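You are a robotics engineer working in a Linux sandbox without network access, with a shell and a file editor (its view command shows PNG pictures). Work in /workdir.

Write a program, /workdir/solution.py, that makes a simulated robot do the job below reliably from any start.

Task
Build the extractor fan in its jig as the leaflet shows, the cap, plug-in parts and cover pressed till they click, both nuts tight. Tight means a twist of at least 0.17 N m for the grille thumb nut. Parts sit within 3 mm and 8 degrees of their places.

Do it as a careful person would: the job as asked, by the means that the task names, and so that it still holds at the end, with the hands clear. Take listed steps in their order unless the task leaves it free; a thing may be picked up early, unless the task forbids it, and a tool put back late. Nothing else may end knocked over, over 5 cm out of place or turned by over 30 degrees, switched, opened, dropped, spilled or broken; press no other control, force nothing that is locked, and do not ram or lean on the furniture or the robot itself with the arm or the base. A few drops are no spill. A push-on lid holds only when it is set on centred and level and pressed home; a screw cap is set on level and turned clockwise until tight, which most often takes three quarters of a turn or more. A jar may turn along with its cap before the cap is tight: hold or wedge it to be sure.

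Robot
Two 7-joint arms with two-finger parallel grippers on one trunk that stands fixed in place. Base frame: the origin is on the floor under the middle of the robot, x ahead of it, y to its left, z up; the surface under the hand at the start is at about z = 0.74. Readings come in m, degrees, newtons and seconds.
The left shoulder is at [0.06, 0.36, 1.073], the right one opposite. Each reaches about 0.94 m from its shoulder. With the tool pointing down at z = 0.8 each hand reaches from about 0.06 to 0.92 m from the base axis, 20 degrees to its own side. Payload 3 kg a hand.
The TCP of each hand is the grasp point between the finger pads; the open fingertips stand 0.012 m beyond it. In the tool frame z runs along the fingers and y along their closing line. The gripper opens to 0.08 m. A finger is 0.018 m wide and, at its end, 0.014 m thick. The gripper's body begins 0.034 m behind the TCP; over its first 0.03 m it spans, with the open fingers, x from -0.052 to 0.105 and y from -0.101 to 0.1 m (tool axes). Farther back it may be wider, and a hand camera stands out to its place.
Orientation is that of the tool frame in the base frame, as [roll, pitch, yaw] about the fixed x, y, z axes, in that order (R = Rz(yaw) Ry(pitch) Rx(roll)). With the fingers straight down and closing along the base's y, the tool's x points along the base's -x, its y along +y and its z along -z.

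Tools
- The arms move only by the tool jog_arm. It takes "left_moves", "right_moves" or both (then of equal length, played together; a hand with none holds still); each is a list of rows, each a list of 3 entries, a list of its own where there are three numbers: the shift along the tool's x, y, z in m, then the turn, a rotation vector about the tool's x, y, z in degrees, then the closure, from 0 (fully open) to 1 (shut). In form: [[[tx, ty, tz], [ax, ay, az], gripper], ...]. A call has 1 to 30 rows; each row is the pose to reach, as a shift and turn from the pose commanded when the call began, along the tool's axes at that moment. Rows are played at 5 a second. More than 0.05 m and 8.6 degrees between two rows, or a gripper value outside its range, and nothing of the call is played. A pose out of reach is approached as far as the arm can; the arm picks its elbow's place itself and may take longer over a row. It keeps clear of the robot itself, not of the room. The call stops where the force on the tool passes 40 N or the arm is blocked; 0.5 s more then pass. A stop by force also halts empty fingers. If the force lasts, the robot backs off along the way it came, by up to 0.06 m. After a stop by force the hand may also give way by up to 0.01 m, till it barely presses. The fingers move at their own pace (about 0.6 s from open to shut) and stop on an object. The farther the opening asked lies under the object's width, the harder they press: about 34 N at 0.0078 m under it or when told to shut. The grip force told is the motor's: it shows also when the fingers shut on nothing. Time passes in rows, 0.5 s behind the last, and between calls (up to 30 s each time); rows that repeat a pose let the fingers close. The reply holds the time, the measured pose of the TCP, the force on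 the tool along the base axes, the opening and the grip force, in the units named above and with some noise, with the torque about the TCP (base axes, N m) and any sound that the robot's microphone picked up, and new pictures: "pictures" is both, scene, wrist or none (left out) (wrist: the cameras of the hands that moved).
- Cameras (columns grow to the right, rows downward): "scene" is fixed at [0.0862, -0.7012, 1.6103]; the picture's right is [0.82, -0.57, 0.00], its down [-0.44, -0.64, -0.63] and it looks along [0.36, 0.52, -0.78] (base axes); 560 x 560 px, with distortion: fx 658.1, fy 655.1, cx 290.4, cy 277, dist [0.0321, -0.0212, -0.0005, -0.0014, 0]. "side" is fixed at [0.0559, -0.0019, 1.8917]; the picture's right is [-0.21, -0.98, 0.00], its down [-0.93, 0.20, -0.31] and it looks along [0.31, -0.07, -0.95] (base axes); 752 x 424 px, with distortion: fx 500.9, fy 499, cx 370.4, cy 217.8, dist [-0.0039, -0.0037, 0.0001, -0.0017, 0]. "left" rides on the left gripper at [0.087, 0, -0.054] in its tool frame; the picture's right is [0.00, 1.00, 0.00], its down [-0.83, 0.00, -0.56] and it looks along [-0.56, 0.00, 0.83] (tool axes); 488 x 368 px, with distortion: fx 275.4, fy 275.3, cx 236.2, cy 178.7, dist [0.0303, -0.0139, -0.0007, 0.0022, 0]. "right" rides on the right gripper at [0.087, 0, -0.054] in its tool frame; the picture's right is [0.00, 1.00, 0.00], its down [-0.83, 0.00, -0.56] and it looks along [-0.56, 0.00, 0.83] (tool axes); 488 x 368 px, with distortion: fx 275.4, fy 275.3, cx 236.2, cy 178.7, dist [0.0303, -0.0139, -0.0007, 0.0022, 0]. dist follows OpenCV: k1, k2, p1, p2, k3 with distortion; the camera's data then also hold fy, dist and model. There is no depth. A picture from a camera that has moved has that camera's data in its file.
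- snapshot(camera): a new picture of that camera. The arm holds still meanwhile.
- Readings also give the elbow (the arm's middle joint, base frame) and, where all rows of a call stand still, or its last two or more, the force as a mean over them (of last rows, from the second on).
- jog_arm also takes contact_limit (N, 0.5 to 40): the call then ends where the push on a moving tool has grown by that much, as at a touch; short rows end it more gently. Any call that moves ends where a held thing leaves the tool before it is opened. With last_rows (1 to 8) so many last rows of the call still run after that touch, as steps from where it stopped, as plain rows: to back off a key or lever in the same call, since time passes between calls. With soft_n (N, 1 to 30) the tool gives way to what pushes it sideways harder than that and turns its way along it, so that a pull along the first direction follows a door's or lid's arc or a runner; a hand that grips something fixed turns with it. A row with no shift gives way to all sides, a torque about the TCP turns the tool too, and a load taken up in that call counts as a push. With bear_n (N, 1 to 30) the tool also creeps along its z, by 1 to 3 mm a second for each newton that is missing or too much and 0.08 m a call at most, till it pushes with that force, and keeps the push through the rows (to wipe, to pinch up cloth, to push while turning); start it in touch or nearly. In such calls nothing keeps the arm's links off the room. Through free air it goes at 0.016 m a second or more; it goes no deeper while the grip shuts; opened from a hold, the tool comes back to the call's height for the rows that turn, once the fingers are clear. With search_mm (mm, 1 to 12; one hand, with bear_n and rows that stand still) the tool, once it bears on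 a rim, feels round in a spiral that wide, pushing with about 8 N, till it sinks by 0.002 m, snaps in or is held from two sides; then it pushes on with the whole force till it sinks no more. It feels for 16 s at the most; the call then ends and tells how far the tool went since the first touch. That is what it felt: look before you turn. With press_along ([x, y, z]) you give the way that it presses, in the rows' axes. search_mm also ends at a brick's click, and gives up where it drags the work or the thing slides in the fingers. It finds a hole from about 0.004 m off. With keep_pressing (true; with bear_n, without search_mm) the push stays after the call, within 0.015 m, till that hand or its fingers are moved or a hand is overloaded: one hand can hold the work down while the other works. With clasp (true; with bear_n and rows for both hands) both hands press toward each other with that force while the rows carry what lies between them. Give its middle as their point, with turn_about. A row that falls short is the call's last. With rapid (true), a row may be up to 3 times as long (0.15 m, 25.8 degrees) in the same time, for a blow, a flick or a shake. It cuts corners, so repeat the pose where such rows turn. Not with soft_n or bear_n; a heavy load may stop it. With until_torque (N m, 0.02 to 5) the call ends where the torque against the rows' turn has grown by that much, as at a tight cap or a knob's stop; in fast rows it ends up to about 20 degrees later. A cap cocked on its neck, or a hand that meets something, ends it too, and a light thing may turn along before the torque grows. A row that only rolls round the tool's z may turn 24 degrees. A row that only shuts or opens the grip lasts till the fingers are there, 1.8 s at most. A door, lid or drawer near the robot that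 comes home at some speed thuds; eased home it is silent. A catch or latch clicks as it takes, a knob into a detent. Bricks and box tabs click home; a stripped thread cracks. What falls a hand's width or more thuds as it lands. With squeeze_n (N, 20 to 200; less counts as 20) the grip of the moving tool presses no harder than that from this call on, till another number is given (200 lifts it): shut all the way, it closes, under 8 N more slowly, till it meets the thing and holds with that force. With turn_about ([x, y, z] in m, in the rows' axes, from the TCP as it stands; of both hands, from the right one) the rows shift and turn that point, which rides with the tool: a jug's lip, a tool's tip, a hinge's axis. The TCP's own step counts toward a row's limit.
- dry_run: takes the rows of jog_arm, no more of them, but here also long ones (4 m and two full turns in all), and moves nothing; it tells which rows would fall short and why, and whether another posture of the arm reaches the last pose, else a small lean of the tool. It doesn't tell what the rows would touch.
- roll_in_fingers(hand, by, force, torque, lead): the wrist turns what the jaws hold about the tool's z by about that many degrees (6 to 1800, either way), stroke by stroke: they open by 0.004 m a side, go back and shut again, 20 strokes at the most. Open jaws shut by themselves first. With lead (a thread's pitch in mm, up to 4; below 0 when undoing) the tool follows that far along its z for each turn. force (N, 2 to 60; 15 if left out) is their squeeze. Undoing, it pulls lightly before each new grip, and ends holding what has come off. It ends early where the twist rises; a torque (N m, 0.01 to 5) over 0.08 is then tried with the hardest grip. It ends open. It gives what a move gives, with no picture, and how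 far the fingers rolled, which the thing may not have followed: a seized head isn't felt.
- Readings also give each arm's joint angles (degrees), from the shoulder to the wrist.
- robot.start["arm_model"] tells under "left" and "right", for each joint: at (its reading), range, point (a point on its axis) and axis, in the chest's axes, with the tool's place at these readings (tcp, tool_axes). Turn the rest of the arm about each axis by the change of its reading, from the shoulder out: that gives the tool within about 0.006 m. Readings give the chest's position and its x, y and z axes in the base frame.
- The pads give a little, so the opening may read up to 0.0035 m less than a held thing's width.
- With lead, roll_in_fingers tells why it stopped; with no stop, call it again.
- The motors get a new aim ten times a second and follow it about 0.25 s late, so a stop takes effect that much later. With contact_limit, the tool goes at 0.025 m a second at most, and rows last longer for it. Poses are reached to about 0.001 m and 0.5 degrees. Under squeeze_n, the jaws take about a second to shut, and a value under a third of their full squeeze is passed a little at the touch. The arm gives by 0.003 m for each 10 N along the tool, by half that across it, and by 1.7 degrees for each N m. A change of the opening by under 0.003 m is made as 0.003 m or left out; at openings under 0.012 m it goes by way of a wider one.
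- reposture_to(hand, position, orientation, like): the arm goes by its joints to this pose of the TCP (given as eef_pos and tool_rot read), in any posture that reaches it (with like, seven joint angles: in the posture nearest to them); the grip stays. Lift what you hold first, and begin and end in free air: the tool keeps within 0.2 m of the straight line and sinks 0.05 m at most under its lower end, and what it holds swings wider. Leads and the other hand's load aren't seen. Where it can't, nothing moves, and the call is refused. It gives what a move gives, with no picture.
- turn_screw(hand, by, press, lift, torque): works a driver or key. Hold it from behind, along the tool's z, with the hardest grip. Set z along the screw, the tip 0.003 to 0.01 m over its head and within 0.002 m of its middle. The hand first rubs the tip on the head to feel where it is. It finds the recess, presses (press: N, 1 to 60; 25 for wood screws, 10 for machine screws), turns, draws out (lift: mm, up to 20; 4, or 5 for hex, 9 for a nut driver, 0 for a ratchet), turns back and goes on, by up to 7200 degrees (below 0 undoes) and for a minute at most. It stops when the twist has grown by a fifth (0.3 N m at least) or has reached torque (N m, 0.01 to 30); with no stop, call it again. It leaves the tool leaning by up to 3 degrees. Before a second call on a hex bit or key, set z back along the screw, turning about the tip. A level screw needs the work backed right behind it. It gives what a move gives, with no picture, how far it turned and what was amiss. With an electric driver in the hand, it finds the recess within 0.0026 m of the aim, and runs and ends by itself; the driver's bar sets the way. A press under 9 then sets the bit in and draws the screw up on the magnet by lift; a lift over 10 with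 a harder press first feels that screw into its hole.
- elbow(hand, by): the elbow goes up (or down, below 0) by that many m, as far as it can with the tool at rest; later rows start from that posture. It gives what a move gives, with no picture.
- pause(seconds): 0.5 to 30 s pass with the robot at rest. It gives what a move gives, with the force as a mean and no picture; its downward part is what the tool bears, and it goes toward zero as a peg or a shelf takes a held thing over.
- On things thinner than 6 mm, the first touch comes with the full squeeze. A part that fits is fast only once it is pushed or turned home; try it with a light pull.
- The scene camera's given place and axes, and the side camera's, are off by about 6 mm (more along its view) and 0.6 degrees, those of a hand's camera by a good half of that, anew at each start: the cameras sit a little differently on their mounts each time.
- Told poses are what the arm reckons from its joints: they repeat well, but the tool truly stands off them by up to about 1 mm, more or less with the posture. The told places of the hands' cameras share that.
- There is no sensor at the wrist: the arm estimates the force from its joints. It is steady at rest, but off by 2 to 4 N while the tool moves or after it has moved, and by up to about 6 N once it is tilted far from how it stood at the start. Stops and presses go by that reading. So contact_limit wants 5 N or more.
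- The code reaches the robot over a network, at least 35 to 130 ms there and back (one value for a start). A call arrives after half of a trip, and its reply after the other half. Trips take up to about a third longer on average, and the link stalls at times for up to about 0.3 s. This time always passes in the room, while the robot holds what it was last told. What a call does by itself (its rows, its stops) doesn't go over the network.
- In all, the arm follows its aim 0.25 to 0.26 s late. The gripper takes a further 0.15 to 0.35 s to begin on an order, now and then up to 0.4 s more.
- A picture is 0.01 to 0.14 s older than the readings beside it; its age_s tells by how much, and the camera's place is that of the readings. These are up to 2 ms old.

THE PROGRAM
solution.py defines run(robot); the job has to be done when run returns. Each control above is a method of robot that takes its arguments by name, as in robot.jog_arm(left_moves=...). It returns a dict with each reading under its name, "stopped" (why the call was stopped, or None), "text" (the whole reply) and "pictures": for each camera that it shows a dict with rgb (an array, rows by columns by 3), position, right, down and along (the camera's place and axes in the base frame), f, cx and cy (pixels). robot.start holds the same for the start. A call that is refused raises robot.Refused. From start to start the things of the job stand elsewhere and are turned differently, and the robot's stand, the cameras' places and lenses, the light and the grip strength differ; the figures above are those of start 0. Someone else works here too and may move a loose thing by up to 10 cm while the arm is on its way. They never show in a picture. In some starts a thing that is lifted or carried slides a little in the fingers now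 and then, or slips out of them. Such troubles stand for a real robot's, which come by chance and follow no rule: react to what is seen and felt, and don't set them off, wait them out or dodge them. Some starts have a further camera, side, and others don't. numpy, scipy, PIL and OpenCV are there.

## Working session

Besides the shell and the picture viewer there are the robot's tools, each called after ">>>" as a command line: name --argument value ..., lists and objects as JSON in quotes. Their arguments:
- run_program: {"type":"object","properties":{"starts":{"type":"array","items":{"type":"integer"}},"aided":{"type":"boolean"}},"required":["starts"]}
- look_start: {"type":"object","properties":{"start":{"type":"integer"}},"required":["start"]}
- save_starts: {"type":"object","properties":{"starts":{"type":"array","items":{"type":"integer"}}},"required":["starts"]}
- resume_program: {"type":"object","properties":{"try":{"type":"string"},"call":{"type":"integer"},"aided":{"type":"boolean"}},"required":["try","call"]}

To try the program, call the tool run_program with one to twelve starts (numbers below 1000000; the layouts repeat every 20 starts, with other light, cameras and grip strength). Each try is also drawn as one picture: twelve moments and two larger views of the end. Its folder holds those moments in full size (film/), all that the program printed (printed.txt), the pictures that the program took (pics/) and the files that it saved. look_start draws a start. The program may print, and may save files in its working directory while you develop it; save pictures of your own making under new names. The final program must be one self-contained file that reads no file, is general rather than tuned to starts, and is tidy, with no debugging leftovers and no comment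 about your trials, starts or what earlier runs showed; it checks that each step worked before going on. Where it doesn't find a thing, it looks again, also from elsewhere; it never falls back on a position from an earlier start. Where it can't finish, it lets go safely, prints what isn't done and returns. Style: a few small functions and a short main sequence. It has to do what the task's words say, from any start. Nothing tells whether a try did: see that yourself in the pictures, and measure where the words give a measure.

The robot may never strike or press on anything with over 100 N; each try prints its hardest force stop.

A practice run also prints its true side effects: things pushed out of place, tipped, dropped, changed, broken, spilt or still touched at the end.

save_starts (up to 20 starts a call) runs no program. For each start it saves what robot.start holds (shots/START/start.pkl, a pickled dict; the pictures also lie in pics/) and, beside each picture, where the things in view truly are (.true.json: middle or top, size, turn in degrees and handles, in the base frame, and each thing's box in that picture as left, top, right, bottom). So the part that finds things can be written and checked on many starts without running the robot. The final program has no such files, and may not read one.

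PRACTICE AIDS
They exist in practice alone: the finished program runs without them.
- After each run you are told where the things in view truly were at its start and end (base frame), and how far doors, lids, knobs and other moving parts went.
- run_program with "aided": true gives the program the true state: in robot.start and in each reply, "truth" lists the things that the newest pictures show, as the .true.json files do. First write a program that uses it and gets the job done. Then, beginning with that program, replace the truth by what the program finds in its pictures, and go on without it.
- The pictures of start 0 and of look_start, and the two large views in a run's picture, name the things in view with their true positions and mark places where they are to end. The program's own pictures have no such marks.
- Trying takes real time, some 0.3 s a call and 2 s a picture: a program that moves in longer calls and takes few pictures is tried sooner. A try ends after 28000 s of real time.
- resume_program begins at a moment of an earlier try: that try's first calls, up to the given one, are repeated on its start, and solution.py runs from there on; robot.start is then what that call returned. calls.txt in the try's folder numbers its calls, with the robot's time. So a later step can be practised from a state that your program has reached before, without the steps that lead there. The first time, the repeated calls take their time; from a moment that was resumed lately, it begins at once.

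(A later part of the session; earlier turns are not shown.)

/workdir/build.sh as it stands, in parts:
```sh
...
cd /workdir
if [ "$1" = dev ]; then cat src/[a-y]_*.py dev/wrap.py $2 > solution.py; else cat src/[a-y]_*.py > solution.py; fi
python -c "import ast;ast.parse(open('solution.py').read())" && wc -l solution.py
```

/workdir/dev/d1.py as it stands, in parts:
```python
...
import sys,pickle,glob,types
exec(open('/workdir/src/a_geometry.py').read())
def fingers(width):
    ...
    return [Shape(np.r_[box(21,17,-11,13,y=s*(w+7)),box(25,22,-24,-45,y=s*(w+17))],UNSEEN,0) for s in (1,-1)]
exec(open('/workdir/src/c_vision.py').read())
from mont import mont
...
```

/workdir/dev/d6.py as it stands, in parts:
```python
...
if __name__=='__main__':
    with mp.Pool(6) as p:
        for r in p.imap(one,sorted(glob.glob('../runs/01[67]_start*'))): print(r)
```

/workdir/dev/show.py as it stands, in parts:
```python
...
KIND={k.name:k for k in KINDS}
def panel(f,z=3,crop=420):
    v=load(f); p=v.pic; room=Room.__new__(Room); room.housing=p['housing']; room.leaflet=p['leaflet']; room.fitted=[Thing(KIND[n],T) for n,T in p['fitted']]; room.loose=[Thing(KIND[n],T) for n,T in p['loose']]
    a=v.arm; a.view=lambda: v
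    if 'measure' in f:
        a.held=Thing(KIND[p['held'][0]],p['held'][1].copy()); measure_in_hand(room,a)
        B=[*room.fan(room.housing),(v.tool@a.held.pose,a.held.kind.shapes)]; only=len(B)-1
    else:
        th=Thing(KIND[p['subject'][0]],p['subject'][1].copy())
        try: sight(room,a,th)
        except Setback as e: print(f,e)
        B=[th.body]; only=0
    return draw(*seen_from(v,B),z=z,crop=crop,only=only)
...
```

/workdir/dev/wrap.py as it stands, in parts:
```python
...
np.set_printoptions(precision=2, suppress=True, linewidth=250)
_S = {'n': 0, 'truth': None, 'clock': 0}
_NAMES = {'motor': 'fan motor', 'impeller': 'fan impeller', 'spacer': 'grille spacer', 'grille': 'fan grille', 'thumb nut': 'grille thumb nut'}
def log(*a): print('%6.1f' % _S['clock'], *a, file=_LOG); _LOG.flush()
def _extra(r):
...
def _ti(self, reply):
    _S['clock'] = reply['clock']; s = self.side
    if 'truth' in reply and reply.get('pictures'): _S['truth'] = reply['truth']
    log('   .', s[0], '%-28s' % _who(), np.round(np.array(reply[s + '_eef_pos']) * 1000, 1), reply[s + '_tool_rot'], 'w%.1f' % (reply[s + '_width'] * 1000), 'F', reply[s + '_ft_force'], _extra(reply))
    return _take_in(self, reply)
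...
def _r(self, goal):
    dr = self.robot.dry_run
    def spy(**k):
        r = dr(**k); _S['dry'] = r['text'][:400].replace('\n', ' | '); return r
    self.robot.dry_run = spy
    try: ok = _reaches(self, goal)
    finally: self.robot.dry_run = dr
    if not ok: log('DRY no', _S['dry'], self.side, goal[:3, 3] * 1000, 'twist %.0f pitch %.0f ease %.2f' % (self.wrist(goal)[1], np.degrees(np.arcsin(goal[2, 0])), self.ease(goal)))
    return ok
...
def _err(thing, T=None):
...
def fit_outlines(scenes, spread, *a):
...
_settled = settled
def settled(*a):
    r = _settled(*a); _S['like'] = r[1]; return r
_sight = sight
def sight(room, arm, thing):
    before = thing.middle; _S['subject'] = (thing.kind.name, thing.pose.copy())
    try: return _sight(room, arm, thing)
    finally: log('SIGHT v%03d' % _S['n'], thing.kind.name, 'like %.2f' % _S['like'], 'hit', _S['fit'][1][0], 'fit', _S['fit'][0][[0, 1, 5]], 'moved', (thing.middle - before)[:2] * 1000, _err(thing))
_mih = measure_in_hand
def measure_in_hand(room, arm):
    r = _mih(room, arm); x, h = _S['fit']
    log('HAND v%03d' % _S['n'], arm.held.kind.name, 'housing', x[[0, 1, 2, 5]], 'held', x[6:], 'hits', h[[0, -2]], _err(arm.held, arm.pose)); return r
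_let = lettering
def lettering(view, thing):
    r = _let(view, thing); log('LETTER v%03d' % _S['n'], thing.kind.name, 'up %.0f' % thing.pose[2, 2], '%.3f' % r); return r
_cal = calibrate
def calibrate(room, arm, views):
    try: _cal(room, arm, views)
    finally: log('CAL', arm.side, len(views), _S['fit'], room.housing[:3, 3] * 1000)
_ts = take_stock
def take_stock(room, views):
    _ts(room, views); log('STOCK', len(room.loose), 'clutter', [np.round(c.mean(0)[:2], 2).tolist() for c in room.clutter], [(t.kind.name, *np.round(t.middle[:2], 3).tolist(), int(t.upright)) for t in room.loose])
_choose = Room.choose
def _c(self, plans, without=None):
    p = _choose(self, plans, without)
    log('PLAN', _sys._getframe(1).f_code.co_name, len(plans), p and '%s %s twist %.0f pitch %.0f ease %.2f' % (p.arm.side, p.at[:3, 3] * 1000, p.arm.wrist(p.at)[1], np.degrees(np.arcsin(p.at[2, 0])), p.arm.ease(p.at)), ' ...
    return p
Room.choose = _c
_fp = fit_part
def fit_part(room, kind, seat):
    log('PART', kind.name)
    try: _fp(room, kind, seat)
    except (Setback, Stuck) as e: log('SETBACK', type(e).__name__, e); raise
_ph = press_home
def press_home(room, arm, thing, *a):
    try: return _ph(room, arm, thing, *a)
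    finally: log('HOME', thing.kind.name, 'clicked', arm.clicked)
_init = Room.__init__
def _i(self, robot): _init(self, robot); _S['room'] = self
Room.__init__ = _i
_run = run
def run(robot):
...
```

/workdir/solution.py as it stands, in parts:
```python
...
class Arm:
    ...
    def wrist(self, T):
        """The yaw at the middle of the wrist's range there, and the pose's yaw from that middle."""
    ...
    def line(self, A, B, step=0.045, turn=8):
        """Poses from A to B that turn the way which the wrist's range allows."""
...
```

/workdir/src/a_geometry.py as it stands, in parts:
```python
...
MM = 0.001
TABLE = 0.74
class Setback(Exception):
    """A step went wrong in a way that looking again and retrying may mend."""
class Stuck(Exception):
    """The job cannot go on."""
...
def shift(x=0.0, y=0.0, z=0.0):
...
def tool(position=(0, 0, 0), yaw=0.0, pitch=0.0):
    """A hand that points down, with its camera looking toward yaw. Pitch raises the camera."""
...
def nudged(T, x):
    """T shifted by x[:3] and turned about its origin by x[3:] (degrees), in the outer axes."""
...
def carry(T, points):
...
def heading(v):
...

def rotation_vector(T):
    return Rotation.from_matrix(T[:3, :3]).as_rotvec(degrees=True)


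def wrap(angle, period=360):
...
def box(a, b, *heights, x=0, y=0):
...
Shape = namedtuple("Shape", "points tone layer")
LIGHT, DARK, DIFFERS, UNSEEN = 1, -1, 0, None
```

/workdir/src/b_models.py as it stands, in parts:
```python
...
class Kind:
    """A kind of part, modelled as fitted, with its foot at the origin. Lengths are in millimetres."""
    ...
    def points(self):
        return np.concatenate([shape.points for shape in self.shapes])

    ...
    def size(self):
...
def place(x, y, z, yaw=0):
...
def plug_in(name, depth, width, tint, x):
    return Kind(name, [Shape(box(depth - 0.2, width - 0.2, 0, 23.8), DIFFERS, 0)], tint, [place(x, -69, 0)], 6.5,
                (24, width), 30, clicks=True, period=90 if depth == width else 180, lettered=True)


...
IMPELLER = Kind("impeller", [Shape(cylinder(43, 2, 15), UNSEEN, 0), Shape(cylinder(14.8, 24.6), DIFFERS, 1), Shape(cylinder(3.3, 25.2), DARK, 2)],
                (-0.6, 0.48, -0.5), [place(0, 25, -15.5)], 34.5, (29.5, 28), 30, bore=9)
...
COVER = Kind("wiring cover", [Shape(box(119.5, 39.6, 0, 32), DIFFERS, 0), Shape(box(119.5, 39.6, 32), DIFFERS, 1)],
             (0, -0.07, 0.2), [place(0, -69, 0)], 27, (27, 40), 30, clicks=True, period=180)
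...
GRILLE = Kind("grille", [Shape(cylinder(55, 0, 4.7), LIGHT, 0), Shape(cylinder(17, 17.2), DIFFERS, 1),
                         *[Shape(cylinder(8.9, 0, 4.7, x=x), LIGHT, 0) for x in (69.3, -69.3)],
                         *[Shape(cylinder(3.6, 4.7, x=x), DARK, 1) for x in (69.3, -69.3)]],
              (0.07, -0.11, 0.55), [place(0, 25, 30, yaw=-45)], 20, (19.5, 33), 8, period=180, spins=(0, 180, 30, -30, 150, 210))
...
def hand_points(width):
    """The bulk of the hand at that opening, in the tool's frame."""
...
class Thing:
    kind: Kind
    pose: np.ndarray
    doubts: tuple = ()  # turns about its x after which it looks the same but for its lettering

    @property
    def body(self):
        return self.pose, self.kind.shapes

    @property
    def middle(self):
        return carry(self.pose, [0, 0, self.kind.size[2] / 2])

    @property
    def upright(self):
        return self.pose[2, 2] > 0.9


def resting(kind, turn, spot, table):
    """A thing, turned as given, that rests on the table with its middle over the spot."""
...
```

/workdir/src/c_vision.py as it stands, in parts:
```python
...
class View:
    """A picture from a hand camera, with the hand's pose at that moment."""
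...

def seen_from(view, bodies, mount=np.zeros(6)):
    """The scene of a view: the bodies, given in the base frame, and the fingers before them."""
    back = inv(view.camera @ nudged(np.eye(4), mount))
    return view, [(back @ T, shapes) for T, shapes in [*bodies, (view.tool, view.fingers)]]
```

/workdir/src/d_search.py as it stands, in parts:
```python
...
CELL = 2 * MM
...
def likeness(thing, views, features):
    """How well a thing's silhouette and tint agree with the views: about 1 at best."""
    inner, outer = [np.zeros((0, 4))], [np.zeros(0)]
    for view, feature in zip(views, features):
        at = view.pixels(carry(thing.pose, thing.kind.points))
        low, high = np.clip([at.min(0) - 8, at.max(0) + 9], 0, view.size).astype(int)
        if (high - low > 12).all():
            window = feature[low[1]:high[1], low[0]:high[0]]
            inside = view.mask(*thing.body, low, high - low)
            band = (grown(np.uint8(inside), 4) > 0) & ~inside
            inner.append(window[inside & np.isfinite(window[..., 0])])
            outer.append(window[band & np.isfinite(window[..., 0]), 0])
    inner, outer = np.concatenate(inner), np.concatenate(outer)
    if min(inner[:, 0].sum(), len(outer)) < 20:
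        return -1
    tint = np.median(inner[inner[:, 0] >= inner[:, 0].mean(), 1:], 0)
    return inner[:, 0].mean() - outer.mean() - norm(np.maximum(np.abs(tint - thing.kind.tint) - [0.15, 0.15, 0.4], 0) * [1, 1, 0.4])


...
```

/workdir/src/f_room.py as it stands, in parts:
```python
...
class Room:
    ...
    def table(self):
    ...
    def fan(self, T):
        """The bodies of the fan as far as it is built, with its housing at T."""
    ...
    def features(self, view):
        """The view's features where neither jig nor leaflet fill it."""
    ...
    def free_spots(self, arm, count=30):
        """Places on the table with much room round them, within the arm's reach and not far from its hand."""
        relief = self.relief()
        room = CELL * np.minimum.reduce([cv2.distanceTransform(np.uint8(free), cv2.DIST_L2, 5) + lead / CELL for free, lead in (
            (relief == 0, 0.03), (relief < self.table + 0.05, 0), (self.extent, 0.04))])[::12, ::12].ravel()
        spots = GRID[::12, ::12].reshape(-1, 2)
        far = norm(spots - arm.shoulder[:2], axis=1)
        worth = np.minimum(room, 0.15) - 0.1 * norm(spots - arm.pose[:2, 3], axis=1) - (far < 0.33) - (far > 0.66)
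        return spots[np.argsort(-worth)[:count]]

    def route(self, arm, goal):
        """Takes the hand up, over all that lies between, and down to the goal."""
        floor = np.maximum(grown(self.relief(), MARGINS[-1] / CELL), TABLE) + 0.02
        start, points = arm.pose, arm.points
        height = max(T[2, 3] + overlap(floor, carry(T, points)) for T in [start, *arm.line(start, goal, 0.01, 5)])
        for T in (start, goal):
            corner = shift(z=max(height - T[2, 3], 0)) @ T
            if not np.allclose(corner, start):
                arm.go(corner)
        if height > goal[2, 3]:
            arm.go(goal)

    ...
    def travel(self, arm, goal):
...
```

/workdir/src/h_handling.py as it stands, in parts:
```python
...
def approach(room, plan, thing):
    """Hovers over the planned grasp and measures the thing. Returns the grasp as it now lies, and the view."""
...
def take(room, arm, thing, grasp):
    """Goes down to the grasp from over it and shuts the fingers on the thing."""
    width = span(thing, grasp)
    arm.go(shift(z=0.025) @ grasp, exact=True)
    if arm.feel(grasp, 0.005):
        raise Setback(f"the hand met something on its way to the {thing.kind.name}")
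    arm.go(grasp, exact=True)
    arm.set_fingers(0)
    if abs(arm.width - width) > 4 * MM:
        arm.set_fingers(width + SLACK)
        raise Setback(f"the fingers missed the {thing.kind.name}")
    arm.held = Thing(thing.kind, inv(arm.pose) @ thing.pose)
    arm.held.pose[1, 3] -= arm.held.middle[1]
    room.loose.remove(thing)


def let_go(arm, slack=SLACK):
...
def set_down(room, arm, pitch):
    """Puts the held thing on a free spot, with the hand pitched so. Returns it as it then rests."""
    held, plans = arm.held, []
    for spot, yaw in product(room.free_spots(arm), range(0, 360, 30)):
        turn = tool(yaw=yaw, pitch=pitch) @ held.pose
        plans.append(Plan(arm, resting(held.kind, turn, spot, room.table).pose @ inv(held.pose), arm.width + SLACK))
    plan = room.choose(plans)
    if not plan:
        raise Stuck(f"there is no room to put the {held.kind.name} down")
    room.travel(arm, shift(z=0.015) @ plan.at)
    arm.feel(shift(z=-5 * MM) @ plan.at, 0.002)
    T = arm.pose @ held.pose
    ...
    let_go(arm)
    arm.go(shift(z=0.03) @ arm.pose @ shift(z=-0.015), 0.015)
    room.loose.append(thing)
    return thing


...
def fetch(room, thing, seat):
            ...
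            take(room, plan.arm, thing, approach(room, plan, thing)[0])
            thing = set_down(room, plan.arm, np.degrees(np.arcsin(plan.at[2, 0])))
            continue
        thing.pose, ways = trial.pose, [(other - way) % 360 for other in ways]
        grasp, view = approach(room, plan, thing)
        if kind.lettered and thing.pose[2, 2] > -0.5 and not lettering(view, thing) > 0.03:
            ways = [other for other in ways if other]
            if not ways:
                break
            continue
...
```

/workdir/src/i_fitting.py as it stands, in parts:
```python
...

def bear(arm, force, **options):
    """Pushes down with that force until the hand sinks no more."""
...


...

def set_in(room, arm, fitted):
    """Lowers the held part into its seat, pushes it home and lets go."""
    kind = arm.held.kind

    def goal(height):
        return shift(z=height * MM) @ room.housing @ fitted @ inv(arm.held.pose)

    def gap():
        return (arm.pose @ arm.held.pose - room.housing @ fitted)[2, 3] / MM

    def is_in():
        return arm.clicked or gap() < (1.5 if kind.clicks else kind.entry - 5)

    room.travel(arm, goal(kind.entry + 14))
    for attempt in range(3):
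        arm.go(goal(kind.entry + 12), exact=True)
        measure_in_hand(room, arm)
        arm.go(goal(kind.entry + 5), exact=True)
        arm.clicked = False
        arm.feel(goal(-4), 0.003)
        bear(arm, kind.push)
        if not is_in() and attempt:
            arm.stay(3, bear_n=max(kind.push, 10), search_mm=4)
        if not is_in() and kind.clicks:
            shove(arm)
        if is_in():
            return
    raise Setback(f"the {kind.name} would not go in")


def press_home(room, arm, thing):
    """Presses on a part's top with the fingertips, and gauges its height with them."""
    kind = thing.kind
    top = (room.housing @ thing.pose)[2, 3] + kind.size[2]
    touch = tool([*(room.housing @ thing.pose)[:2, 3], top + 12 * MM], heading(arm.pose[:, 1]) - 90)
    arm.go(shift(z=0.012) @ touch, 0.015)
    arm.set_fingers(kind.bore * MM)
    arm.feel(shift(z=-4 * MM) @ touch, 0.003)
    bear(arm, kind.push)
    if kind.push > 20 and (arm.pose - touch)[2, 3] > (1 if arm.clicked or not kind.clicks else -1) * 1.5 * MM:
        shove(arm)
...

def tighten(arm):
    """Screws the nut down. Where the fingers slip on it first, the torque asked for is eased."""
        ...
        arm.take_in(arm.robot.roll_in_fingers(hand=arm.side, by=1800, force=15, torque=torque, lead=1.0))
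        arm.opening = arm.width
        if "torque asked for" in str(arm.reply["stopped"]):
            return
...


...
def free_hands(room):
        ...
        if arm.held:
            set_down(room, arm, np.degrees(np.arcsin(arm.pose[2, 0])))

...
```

View /workdir/dev/v/a.png

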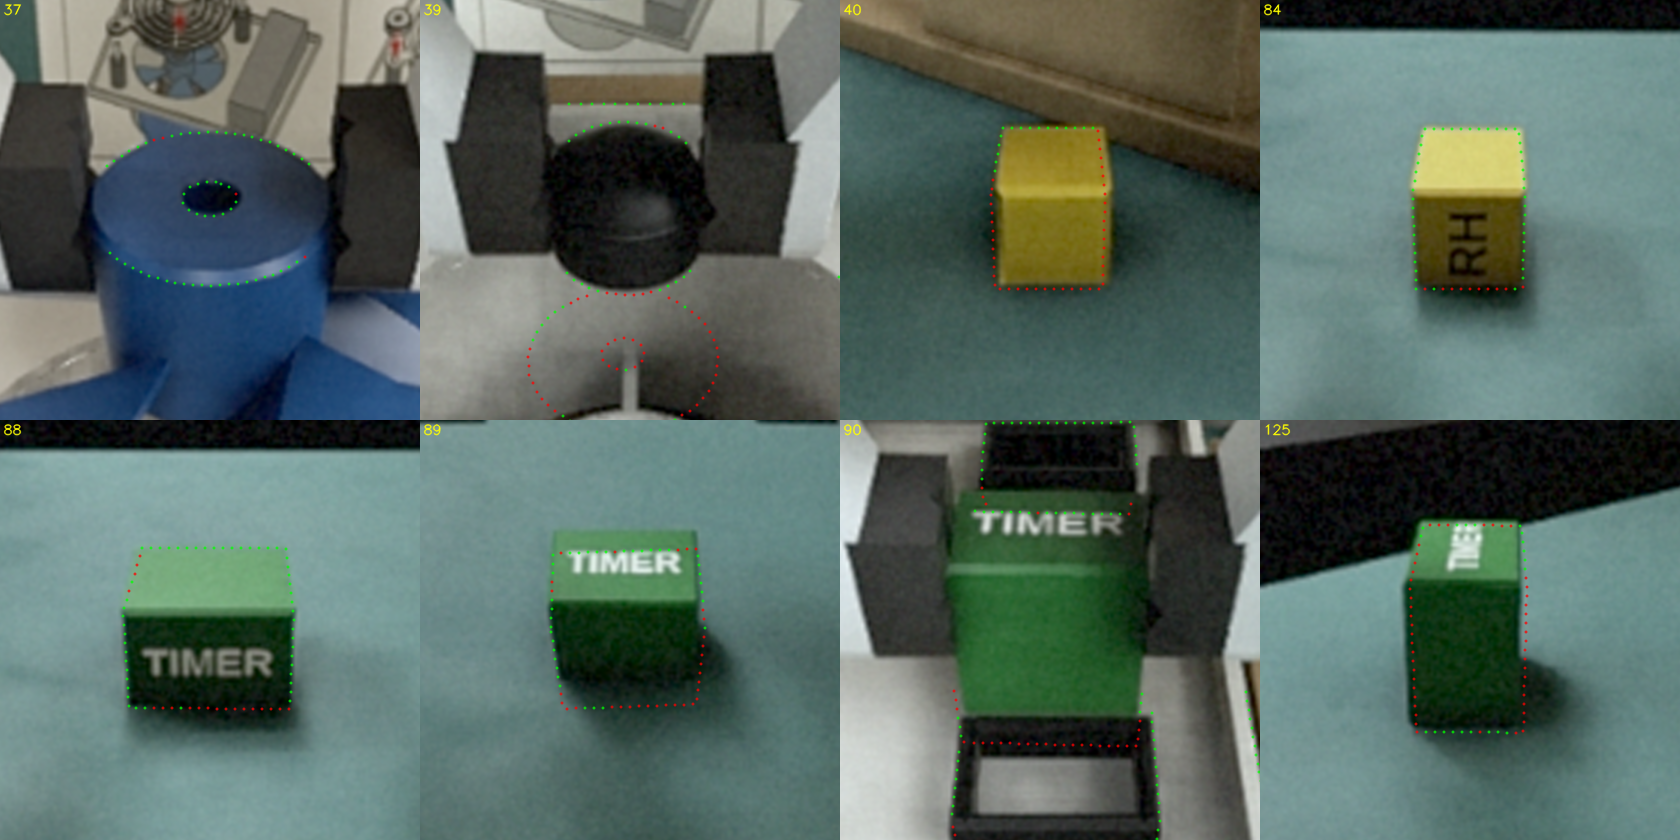

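```bash
cd /workdir && cat > src/e_arm.py <<'E'


# ---------------------------------------------------------------- the arms

class Arm:
    def __init__(self, robot, side):
        self.robot, self.side, self.reply = robot, side, robot.start
        self.sign = 1 if side == "left" else -1
        self.shoulder = np.add(robot.start["chest position"], robot.start["arm_model"][side]["point"][1])
        self.home = tool((0.45, 0.54 * self.sign, TABLE + 0.36))
        self.mount = np.eye(4)  # corrects the told pose of its camera
        self.aim, self.opening = self.pose, self.width  # as last commanded
        self.held = None  # a Thing, posed in the tool's frame
        self.clicked = False

    @property
    def pose(self):
        return pose(self.reply[f"{self.side}_eef_pos"], *self.reply[f"{self.side}_tool_rot"])

    @property
    def width(self):
        return self.reply[f"{self.side}_width"]

    @property
    def points(self):
        load = [carry(self.held.pose, self.held.kind.points)] if self.held else []
        return np.concatenate([hand_points(max(self.width, self.opening)), *load])

    def twist(self, T, near=0):
        """About how far the last joint stands from the middle of its range at that pose."""
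        return near + wrap(yaw_of(T) - heading(T[:3, 3] - self.shoulder) + 45 * self.sign - near)

    def ease(self, T):
        """1 if the pose is well within the arm's reach and the wrist's range, under 0 if outside."""
        span = carry(inv(T), self.shoulder) + [0, 0, 0.207]
        reach = np.hypot(span[2], norm(span[:2]) - 0.088)
        return min(1, (0.712 - reach) / 0.07, (reach - 0.13) / 0.15, (155 - abs(self.twist(T))) / 35)

    def path(self, goal, step=0.045, turn=8):
        """Poses on the way to the goal. They swing round the shoulder and keep the wrist in its range."""
        a, b = self.aim[:3, 3] - self.shoulder, goal[:3, 3] - self.shoulder
        swing, spin = heading(b) - heading(a), wrap(yaw_of(goal) - yaw_of(self.aim))
        if abs(spin) > 15 or abs(swing) > 5:
            spin = swing + self.twist(goal) - self.twist(self.aim, self.sign * (self.reply[f"{self.side}_joint angles"][6] + 45))
        lean = rotation_vector(pose(yaw=-spin) @ goal @ inv(self.aim))
        outward = carry(pose(yaw=-swing), b) - a
        length = np.hypot(norm(outward), np.radians(swing) * max(norm(a[:2]), norm(b[:2])))
        count = int(max(length / step, (abs(spin) + norm(lean)) / turn)) + 1
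        poses = []
        for t in np.arange(1, count + 1) / count:
            poses.append(pose(yaw=t * spin) @ nudged(self.aim, np.r_[0, 0, 0, t * lean]))
            poses[-1][:3, 3] = self.shoulder + carry(pose(yaw=t * swing), a + t * outward)
        return poses

    def rows(self, poses):
        closure = float(np.clip(1 - self.opening / 0.08, 0, 1))
        steps = [inv(self.aim) @ T for T in poses]
        return {f"{self.side}_moves": [[T[:3, 3].round(6).tolist(), rotation_vector(T).round(4).tolist(), closure] for T in steps]}

    def reaches(self, goal):
        """Asks the robot whether the hand gets to a point over the goal and down to it."""
        reply = self.robot.dry_run(**self.rows([*self.path(shift(z=0.08) @ goal, 0.15, 40), goal]))
        return "every row is in reach" in reply["text"]

    def take_in(self, reply):
        """Keeps a reply's readings. True if its call ran to the end."""
        self.reply = reply
        self.clicked |= any(line.startswith("heard") and "snap" in line for line in reply["text"].splitlines())
        if "now the measured one" in reply["text"]:
            self.aim = self.pose
        if self.held and (self.width < 0.5 * min(self.held.kind.grip[1] * MM, *self.held.kind.size) or "left the tool" in reply["text"]):
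            name, self.held = self.held.kind.name, None
            raise Setback(f"the {name} slipped out of the fingers")
        return not reply["stopped"]

    def play(self, poses, **options):
        for k in range(0, len(poses), 20):
            reply = self.robot.jog_arm(**self.rows(poses[k:k + 20]), **options)
            self.aim = poses[k:k + 20][-1]
            if not self.take_in(reply):
                return False
        return True

    def go(self, goal, step=0.045):
        """Moves through free air. Any gap between aim and hand that has crept in is worked off."""
        if not self.play(self.path(goal, step)):
            self.aim = self.pose
            raise Setback(f"the {self.side} hand was stopped on its way")
        miss = np.r_[(self.pose - goal)[:3, 3], rotation_vector(self.pose @ inv(goal))]
        self.aim = nudged(goal, miss * (0.25 if norm(miss[:3]) < 2 * MM and norm(miss[3:]) < 1.5 else 1))
        if norm(miss[:3]) > 0.02 or norm(miss[3:]) > 6:
            raise Setback(f"the {self.side} hand fell short")

    def level_aim(self):
        """After a touch or a push, the command lies at the hand's height."""
        self.aim = shift(z=(self.pose - self.aim)[2, 3]) @ self.aim

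    def feel(self, goal, step=0.004):
        """Moves slowly down to the goal. True if it touched something on the way."""
        touched = not self.play(self.path(goal, step), contact_limit=6)
        if touched:
            self.level_aim()
        return touched

    def stay(self, rows, **options):
        return self.play([self.aim] * rows, **options)

    def bear(self, force):
        """Pushes down with that force until the hand sinks no more."""
        for _ in range(5):
            before = self.pose[2, 3]
            self.stay(8, bear_n=force)
            if before - self.pose[2, 3] < 0.5 * MM:
                break

    def ease_off(self):
        self.stay(8, bear_n=1)
        self.level_aim()

    def shove(self):
        """Pushes down slowly, up to the arm's own force stop."""
        self.ease_off()
        self.play(self.path(shift(z=-0.02) @ self.aim, 0.002))

    def set_fingers(self, opening):
        self.opening = opening
        self.stay(3)

    def view(self):
        self.stay(1, pictures="wrist")
        return View(self.reply["pictures"][self.side], self)
E
python - <<'E'
def sub(f,*pairs):
    s=open(f).read()
    for a,b in pairs:
        assert a in s,(f,a)
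        s=s.replace(a,b)
    open(f,'w').write(s)
sub('src/a_geometry.py',('def rotation_vector(T):','''def yaw_of(T):
    """The yaw of a hand's pose."""
    return heading(T[:, 1]) - 90


def pitch_of(T):
    return np.degrees(np.arcsin(T[2, 0]))


def rotation_vector(T):'''))
sub('src/b_models.py',('return np.concatenate([shape.points for shape in self.shapes])','return np.concatenate([np.zeros((1, 3)), *(shape.points for shape in self.shapes)])'),
 ('''    return Kind(name, [Shape(box(depth - 0.2, width - 0.2, 0, 23.8), DIFFERS, 0)], tint, [place(x, -69, 0)], 6.5,
                (24, width), 30,''','''    return Kind(name, [Shape(box(depth - 0.2, width - 0.2, 0, 23.8), DIFFERS, 0)], tint, [place(x, -69, 0)], 6.5,
                (24, width), 30,'''),
 ("    doubts: tuple = ()  # turns about its x after which it looks the same but for its lettering\n",""))
sub('src/c_vision.py',('''def seen_from(view''','''def best_fit(scenes, spread, starts, body, reaches=(5, 3, 2, 2)):
    """The best of the outline fits from several starts, judged by one body. Earlier starts win close calls."""
    fits = []
    for k, start in enumerate(starts):
        x, hits = fit_outlines(lambda x: scenes(start + x), spread, reaches)
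        fits.append((hits[body] - 0.03 * k, start + x, hits[body]))
    return max(fits, key=lambda fit: fit[0])[1:]


def seen_from(view'''))
s=open('src/d_search.py').read()
i=s.index('    return inner[:, 0].mean() - outer.mean()'); j=s.index('def lettering')
s=s[:i]+'''    own = np.array(thing.kind.tint, float)
    own[:2] *= np.clip(tint[:2] @ own[:2] / (own[:2] @ own[:2]), 1, 2)  # colours are deeper from near by
    return inner[:, 0].mean() - outer.mean() - norm(np.maximum(np.abs(tint - own) - [0.15, 0.15, 0.4], 0) * [1, 1, 0.3])


def settled(thing, views, features):
    """The thing shifted and turned to where it is most like the views, and that likeness."""
    def trial(x):
        yaw = x[2] if thing.kind.period or not thing.upright else 0
        return Thing(thing.kind, shift(*thing.middle + [x[0], x[1], 0]) @ pose(yaw=yaw) @ shift(*-thing.middle) @ thing.pose)

    steps = np.r_[np.diag([4 * MM, 4 * MM, 8]), np.zeros((1, 3))]
    best = minimize(lambda x: -likeness(trial(x), views, features), np.zeros(3), method="Nelder-Mead",
                    options={"initial_simplex": steps, "maxfev": 50})
    return trial(best.x), -best.fun


def attitudes(kind):
    """The ways in which a part of this kind can rest, the most usual first."""
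    if kind.lettered:
        return [pose(pitch=90), pose()]
    return [pose()] if kind in (IMPELLER, GRILLE, COVER) else [pose(), pose(pitch=90)]


def best_guess(kind, attitude, spot, table, views, features):
    """The likeliest thing of that kind and attitude near the spot, and its likeness."""
    turns = range(0, 180, 15) if kind.period else [0] if attitude[2, 2] > 0.5 else range(0, 360, 20)
    rated = [(likeness(thing, views, features), thing) for thing in (resting(kind, pose(yaw=yaw) @ attitude, spot, table) for yaw in turns)]
    score, thing = max(rated, key=lambda r: r[0])
    return settled(thing, views, features) if score > 0.15 else (thing, score)


def name_parts(found, wanted, views, features, table):
    """Matches the patches to the wanted kinds. Returns the parts and the patches left over."""
    things, scores = {}, np.zeros((len(found), len(wanted)))
    for (k, patch), kind in product(enumerate(found), set(wanted)):
        columns = [other is kind for other in wanted]
        for rank, attitude in enumerate(attitudes(kind)):
            if 0.2 < len(patch) * CELL ** 2 / np.prod(np.ptp(carry(attitude, kind.points), axis=0)[:2]) < 2.5:
                thing, score = best_guess(kind, attitude, patch.mean(0), table, views, features)
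                score -= 0.3 + 0.05 * rank
                if score > scores[k, columns].max():
                    things[k, kind], scores[k, columns] = thing, score
    pairs = {k: wanted[n] for k, n in zip(*linear_sum_assignment(-scores ** 2)) if scores[k, n]}
    return [things[pair] for pair in pairs.items()], [patch for k, patch in enumerate(found) if k not in pairs]


'''+s[j:]
open('src/d_search.py','w').write(s)

s=open('src/g_looking.py').read()
i=s.index('def sight(')
s=s[:i]+'''def sight(room, arm, thing):
    """Measures a thing on the table from near by, and checks which way up it rests. Returns the view."""
    view = arm.view()
    seen = [view], [room.features(view)]
    near, score = settled(thing, *seen)
    if score < 0.65:
        rivals = [best_guess(thing.kind, attitude, near.middle, room.table, *seen) for attitude in attitudes(thing.kind)]
        near, score = max([(near, score + 0.05), *rivals], key=lambda rival: rival[1])
    turns = thing.kind.period or not near.upright
    x, hits = fit_outlines(lambda x: [seen_from(view, [(nudged(near.pose, x), thing.kind.shapes)])],
                           [0.001, 0.001, 0, 0, 0, 3 * bool(turns)], (4, 3, 2, 2))
    if score < 0.3 or score + hits[0] < 0.9:
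        raise Setback(f"the {thing.kind.name} is not where it was")
    thing.pose = nudged(near.pose, x)
    return view


def measure_grip(arm):
    """Measures how the part sits between the fingers while it still stands on the table."""
    view, held = arm.view(), arm.held
    x, _ = best_fit(lambda x: [seen_from(view, [(view.tool @ nudged(np.eye(4), x) @ held.pose, held.kind.shapes)])],
                    [0.001, 0.0003, 0, 0, 0, 2 * bool(held.kind.period)], [np.eye(6)[0] * x * MM for x in (0, 3, -3, 6, -6)], 0, (4, 3, 2, 2))
    held.pose = nudged(np.eye(4), x) @ held.pose


def measure_over_seat(room, arm):
    """Measures the housing, and the part in the fingers over it, in one picture. The part may have slid down."""
    view, held = arm.view(), arm.held

    def scenes(x):
        part = view.tool @ nudged(np.eye(4), x[6:]) @ held.pose
        return [seen_from(view, [*room.fan(nudged(room.housing, x)), (part, held.kind.shapes)])]

    spread = [0.001, 0.001, 0.0003, 0, 0, 0.5, 0.0003, 0.0002, 0.002, 0.2, 1, 3 * bool(held.kind.period)]
    x, _ = best_fit(scenes, spread, [np.eye(12)[8] * z * MM for z in (0, 3, 6, -3)], -2, (6, 4, 3, 2, 2))
    room.housing, held.pose = nudged(room.housing, x), nudged(np.eye(4), x[6:]) @ held.pose
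'''
open('src/g_looking.py','w').write(s)
sub('src/f_room.py',('arm.line(start, goal, 0.01, 5)','arm.path(goal, 0.01, 5)'),('start, points = arm.pose, arm.points','start, points = arm.aim, arm.points'),('np.minimum(room, 0.15) - 0.1 *','np.minimum(room, 0.13) - 0.1 *'))
sub('src/h_handling.py',('''    arm.go(shift(z=0.025) @ grasp, exact=True)''','''    arm.go(shift(z=0.025) @ grasp)'''),('''    arm.go(grasp, exact=True)\n''',''),
 ('''    room.loose.remove(thing)
''','''    room.loose.remove(thing)
    measure_grip(arm)
'''),('shift(z=0.03) @ arm.pose @ shift(z=-0.015)','shift(z=0.03) @ arm.aim @ shift(z=-0.015)'),('np.degrees(np.arcsin(plan.at[2, 0]))','pitch_of(plan.at)'),
 ('''        grasp, view = approach(room, plan, thing)
        if kind.lettered''','''        grasp, view = approach(room, plan, thing)
        if rotation_vector(grasp @ inv(plan.at)) @ rotation_vector(grasp @ inv(plan.at)) > 20 ** 2:
            ways = every_way
            continue
        if kind.lettered'''))
s=open('src/i_fitting.py').read()
i=s.index('def bear('); j=s.index('def tighten')
s=s[:i]+'''def set_in(room, arm, fitted):
    """Lowers the held part into its seat and pushes it in."""
    kind = arm.held.kind

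    def goal(height):
        return shift(z=height * MM) @ room.housing @ fitted @ inv(arm.held.pose)

    def is_in():
        gap = (arm.pose - goal(0))[2, 3] / MM
        return arm.clicked or gap < (1.5 if kind.clicks else kind.entry - 5)

    room.travel(arm, goal(kind.entry + 12))
    for attempt in range(3):
        measure_over_seat(room, arm)
        arm.go(goal(kind.entry + 5), 0.004)
        arm.clicked = False
        arm.feel(goal(-4), 0.003)
        arm.bear(kind.push)
        if not is_in() and attempt:
            arm.ease_off()
            arm.stay(3, bear_n=max(kind.push, 10), search_mm=4)
            arm.ease_off()
            arm.aim = arm.pose
        if not is_in() and kind.clicks:
            arm.shove()
        went_in = is_in()
        arm.ease_off()
        if went_in:
            return
        arm.go(goal(kind.entry + 12), 0.005)
    raise Setback(f"the {kind.name} would not go in")


def press_home(room, arm, thing):
    """Presses on a part's top with the fingertips, and gauges its height with them."""
    kind = thing.kind
    touch = tool(carry(room.housing @ thing.pose, [0, 0, kind.size[2] + 12 * MM]), yaw_of(arm.aim))
    arm.go(shift(z=max(touch[2, 3] + 0.012 - arm.aim[2, 3], 0.02)) @ arm.aim, 0.015)
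    arm.set_fingers(kind.bore * MM)
    if arm.width > (kind.bore + 3) * MM:
        raise Stuck(f"the {kind.name} stands far too high")
    arm.go(shift(z=0.01) @ touch, 0.015)
    arm.feel(shift(z=-4 * MM) @ touch, 0.003)
    arm.bear(kind.push)
    if kind.push > 20 and ((arm.pose - touch)[2, 3] > 1.5 * MM or kind.clicks and not arm.clicked):
        arm.shove()
    gap = (arm.pose - touch)[2, 3]
    arm.ease_off()
    arm.go(shift(z=0.02) @ touch, 0.015)
    if abs(gap) > 2 * MM:
        raise Stuck(f"the {kind.name} is {gap / MM:.0f} mm off its height")


'''+s[j:]
s=s.replace("        arm.opening = arm.width\n","        arm.aim, arm.opening = arm.pose, arm.width\n").replace('np.degrees(np.arcsin(arm.pose[2, 0]))','pitch_of(arm.aim)')
open('src/i_fitting.py','w').write(s)

s=open('dev/wrap.py').read()
s=s.replace("self.wrist(goal)[1]","self.twist(goal)").replace("p.arm.wrist(p.at)[1]","p.arm.twist(p.at)").replace("p.arm.wrist(p.then)[1]","p.arm.twist(p.then)")
i=s.index('_mih = '); j=s.index('_let = ')
s=s[:i]+'''_bf = best_fit
def best_fit(*a):
    x, h = _bf(*a); _S['best'] = (x * np.tile([1e3, 1e3, 1e3, 1, 1, 1], len(x) // 6), round(h, 2)); return x, h
_mos = measure_over_seat
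def measure_over_seat(room, arm):
    r = _mos(room, arm); x, h = _S['best']
    log('HAND v%03d' % _S['n'], arm.held.kind.name, 'housing', x[[0, 1, 2, 5]], 'held', x[6:], 'hits', _S['fit'][1][0], h, _err(arm.held, arm.pose)); return r
_mg = measure_grip
def measure_grip(arm):
    r = _mg(arm); x, h = _S['best']
    log('GRIP v%03d' % _S['n'], arm.held.kind.name, x[[0, 1, 5]], 'hit', h, _err(arm.held, arm.pose)); return r
'''+s[j:]
s=s.replace("'F', reply[s + '_ft_force'], _extra(reply))","'F', reply[s + '_ft_force'], 'miss', np.round((np.array(reply[s + '_eef_pos']) - self.aim[:3, 3]) * 1000, 1), 'q', np.round(reply[s + '_joint angles']).astype(int), _extra(reply))")
s=s.replace("r = _settled(*a); _S['like'] = r[1]; return r","r = _settled(*a); _S['like'].append(round(r[1], 2)); return r").replace("'like %.2f' % _S['like']","'like', np.array(_S['like'])").replace("    before = thing.middle;","    _S['like'] = []; before = thing.middle;").replace("'clock': 0}","'clock': 0, 'like': []}")
open('dev/wrap.py','w').write(s)
s=open('dev/show.py').read()
s=s.replace("""    if 'measure' in f:
        a.held=Thing(KIND[p['held'][0]],p['held'][1].copy()); measure_in_hand(room,a)""","""    if 'grip' in f:
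        a.held=Thing(KIND[p['held'][0]],p['held'][1].copy()); measure_grip(a); B=[(v.tool@a.held.pose,a.held.kind.shapes)]; only=0
    elif 'measure' in f:
        a.held=Thing(KIND[p['held'][0]],p['held'][1].copy()); measure_over_seat(room,a)""")
open('dev/show.py','w').write(s)
E
./build.sh dev; cd dev; python show.py 020 37 39 40 84 88 89 90 125; sed -i 's/mp.Pool(6)/mp.Pool(2)/' d6.py;  OMP_NUM_THREADS=1 python d6.py
```

```text
1218 solution.py
016_start0 2+13s n13 clutter [1280, 41] leaflet [-0.  0.] ['grille err 1 yaw 37 up 1']
016_start21 2+12s n13 clutter [] leaflet [-1. -0.] ['wiring cover err 7 yaw 10 up 1']
016_start22 2+13s n13 clutter [323] leaflet [-0. -2.] ['grille err 1 yaw 30 up 1']
016_start23 2+12s n13 clutter [764] leaflet [ 1. -1.] ['grille err 2 yaw 39 up 1']
016_start24 2+11s n13 clutter [] leaflet [-2.  1.] ['grille err 3 yaw 32 up 1', 'timer module err 1 yaw 6 up 0']
016_start25 2+12s n13 clutter [193, 45] leaflet [-0.  1.] []
016_start26 2+10s n13 clutter [] leaflet [-2.  1.] ['timer module err 3 yaw 10 up 0']
016_start27 2+10s n13 clutter [2805] leaflet [-0.  1.] ['motor err 6 yaw 0 up 1', 'thumb nut err 2 yaw 0 up 0']
016_start28 2+9s n13 clutter [1255, 269] leaflet [-1. -1.] []
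016_start29 2+9s n13 clutter [] leaflet [-2. -1.] []
017_start10 2+12s n13 clutter [652] leaflet [-1.  0.] []
017_start11 2+11s n13 clutter [1700] leaflet [1. 1.] ['grille err 1 yaw 22 up 1']
017_start12 2+13s n13 clutter [931] leaflet [-1. -1.] ['grille err 2 yaw 37 up 1']
017_start13 2+12s n13 clutter [1515, 860] leaflet [1. 1.] []
017_start14 3+11s n13 clutter [104] leaflet [-1. -1.] ['thumb nut err 3 yaw 0 up 1']
017_start15 2+13s n13 clutter [111] leaflet [-1. -0.] []
017_start16 2+9s n13 clutter [] leaflet [-1.  3.] ['grille err 1 yaw 7 up 1', 'timer module err 3 yaw 7 up 0', 'spacer err 645 yaw 0 up 0']
017_start17 2+10s n13 clutter [462] leaflet [-1. -1.] []
017_start18 2+11s n13 clutter [1026, 225, 123] leaflet [0. 3.] ['grille err 1 yaw 42 up 1']
017_start19 2+11s n13 clutter [] leaflet [-4. -1.] ['grille err 2 yaw 17 up 1']
```

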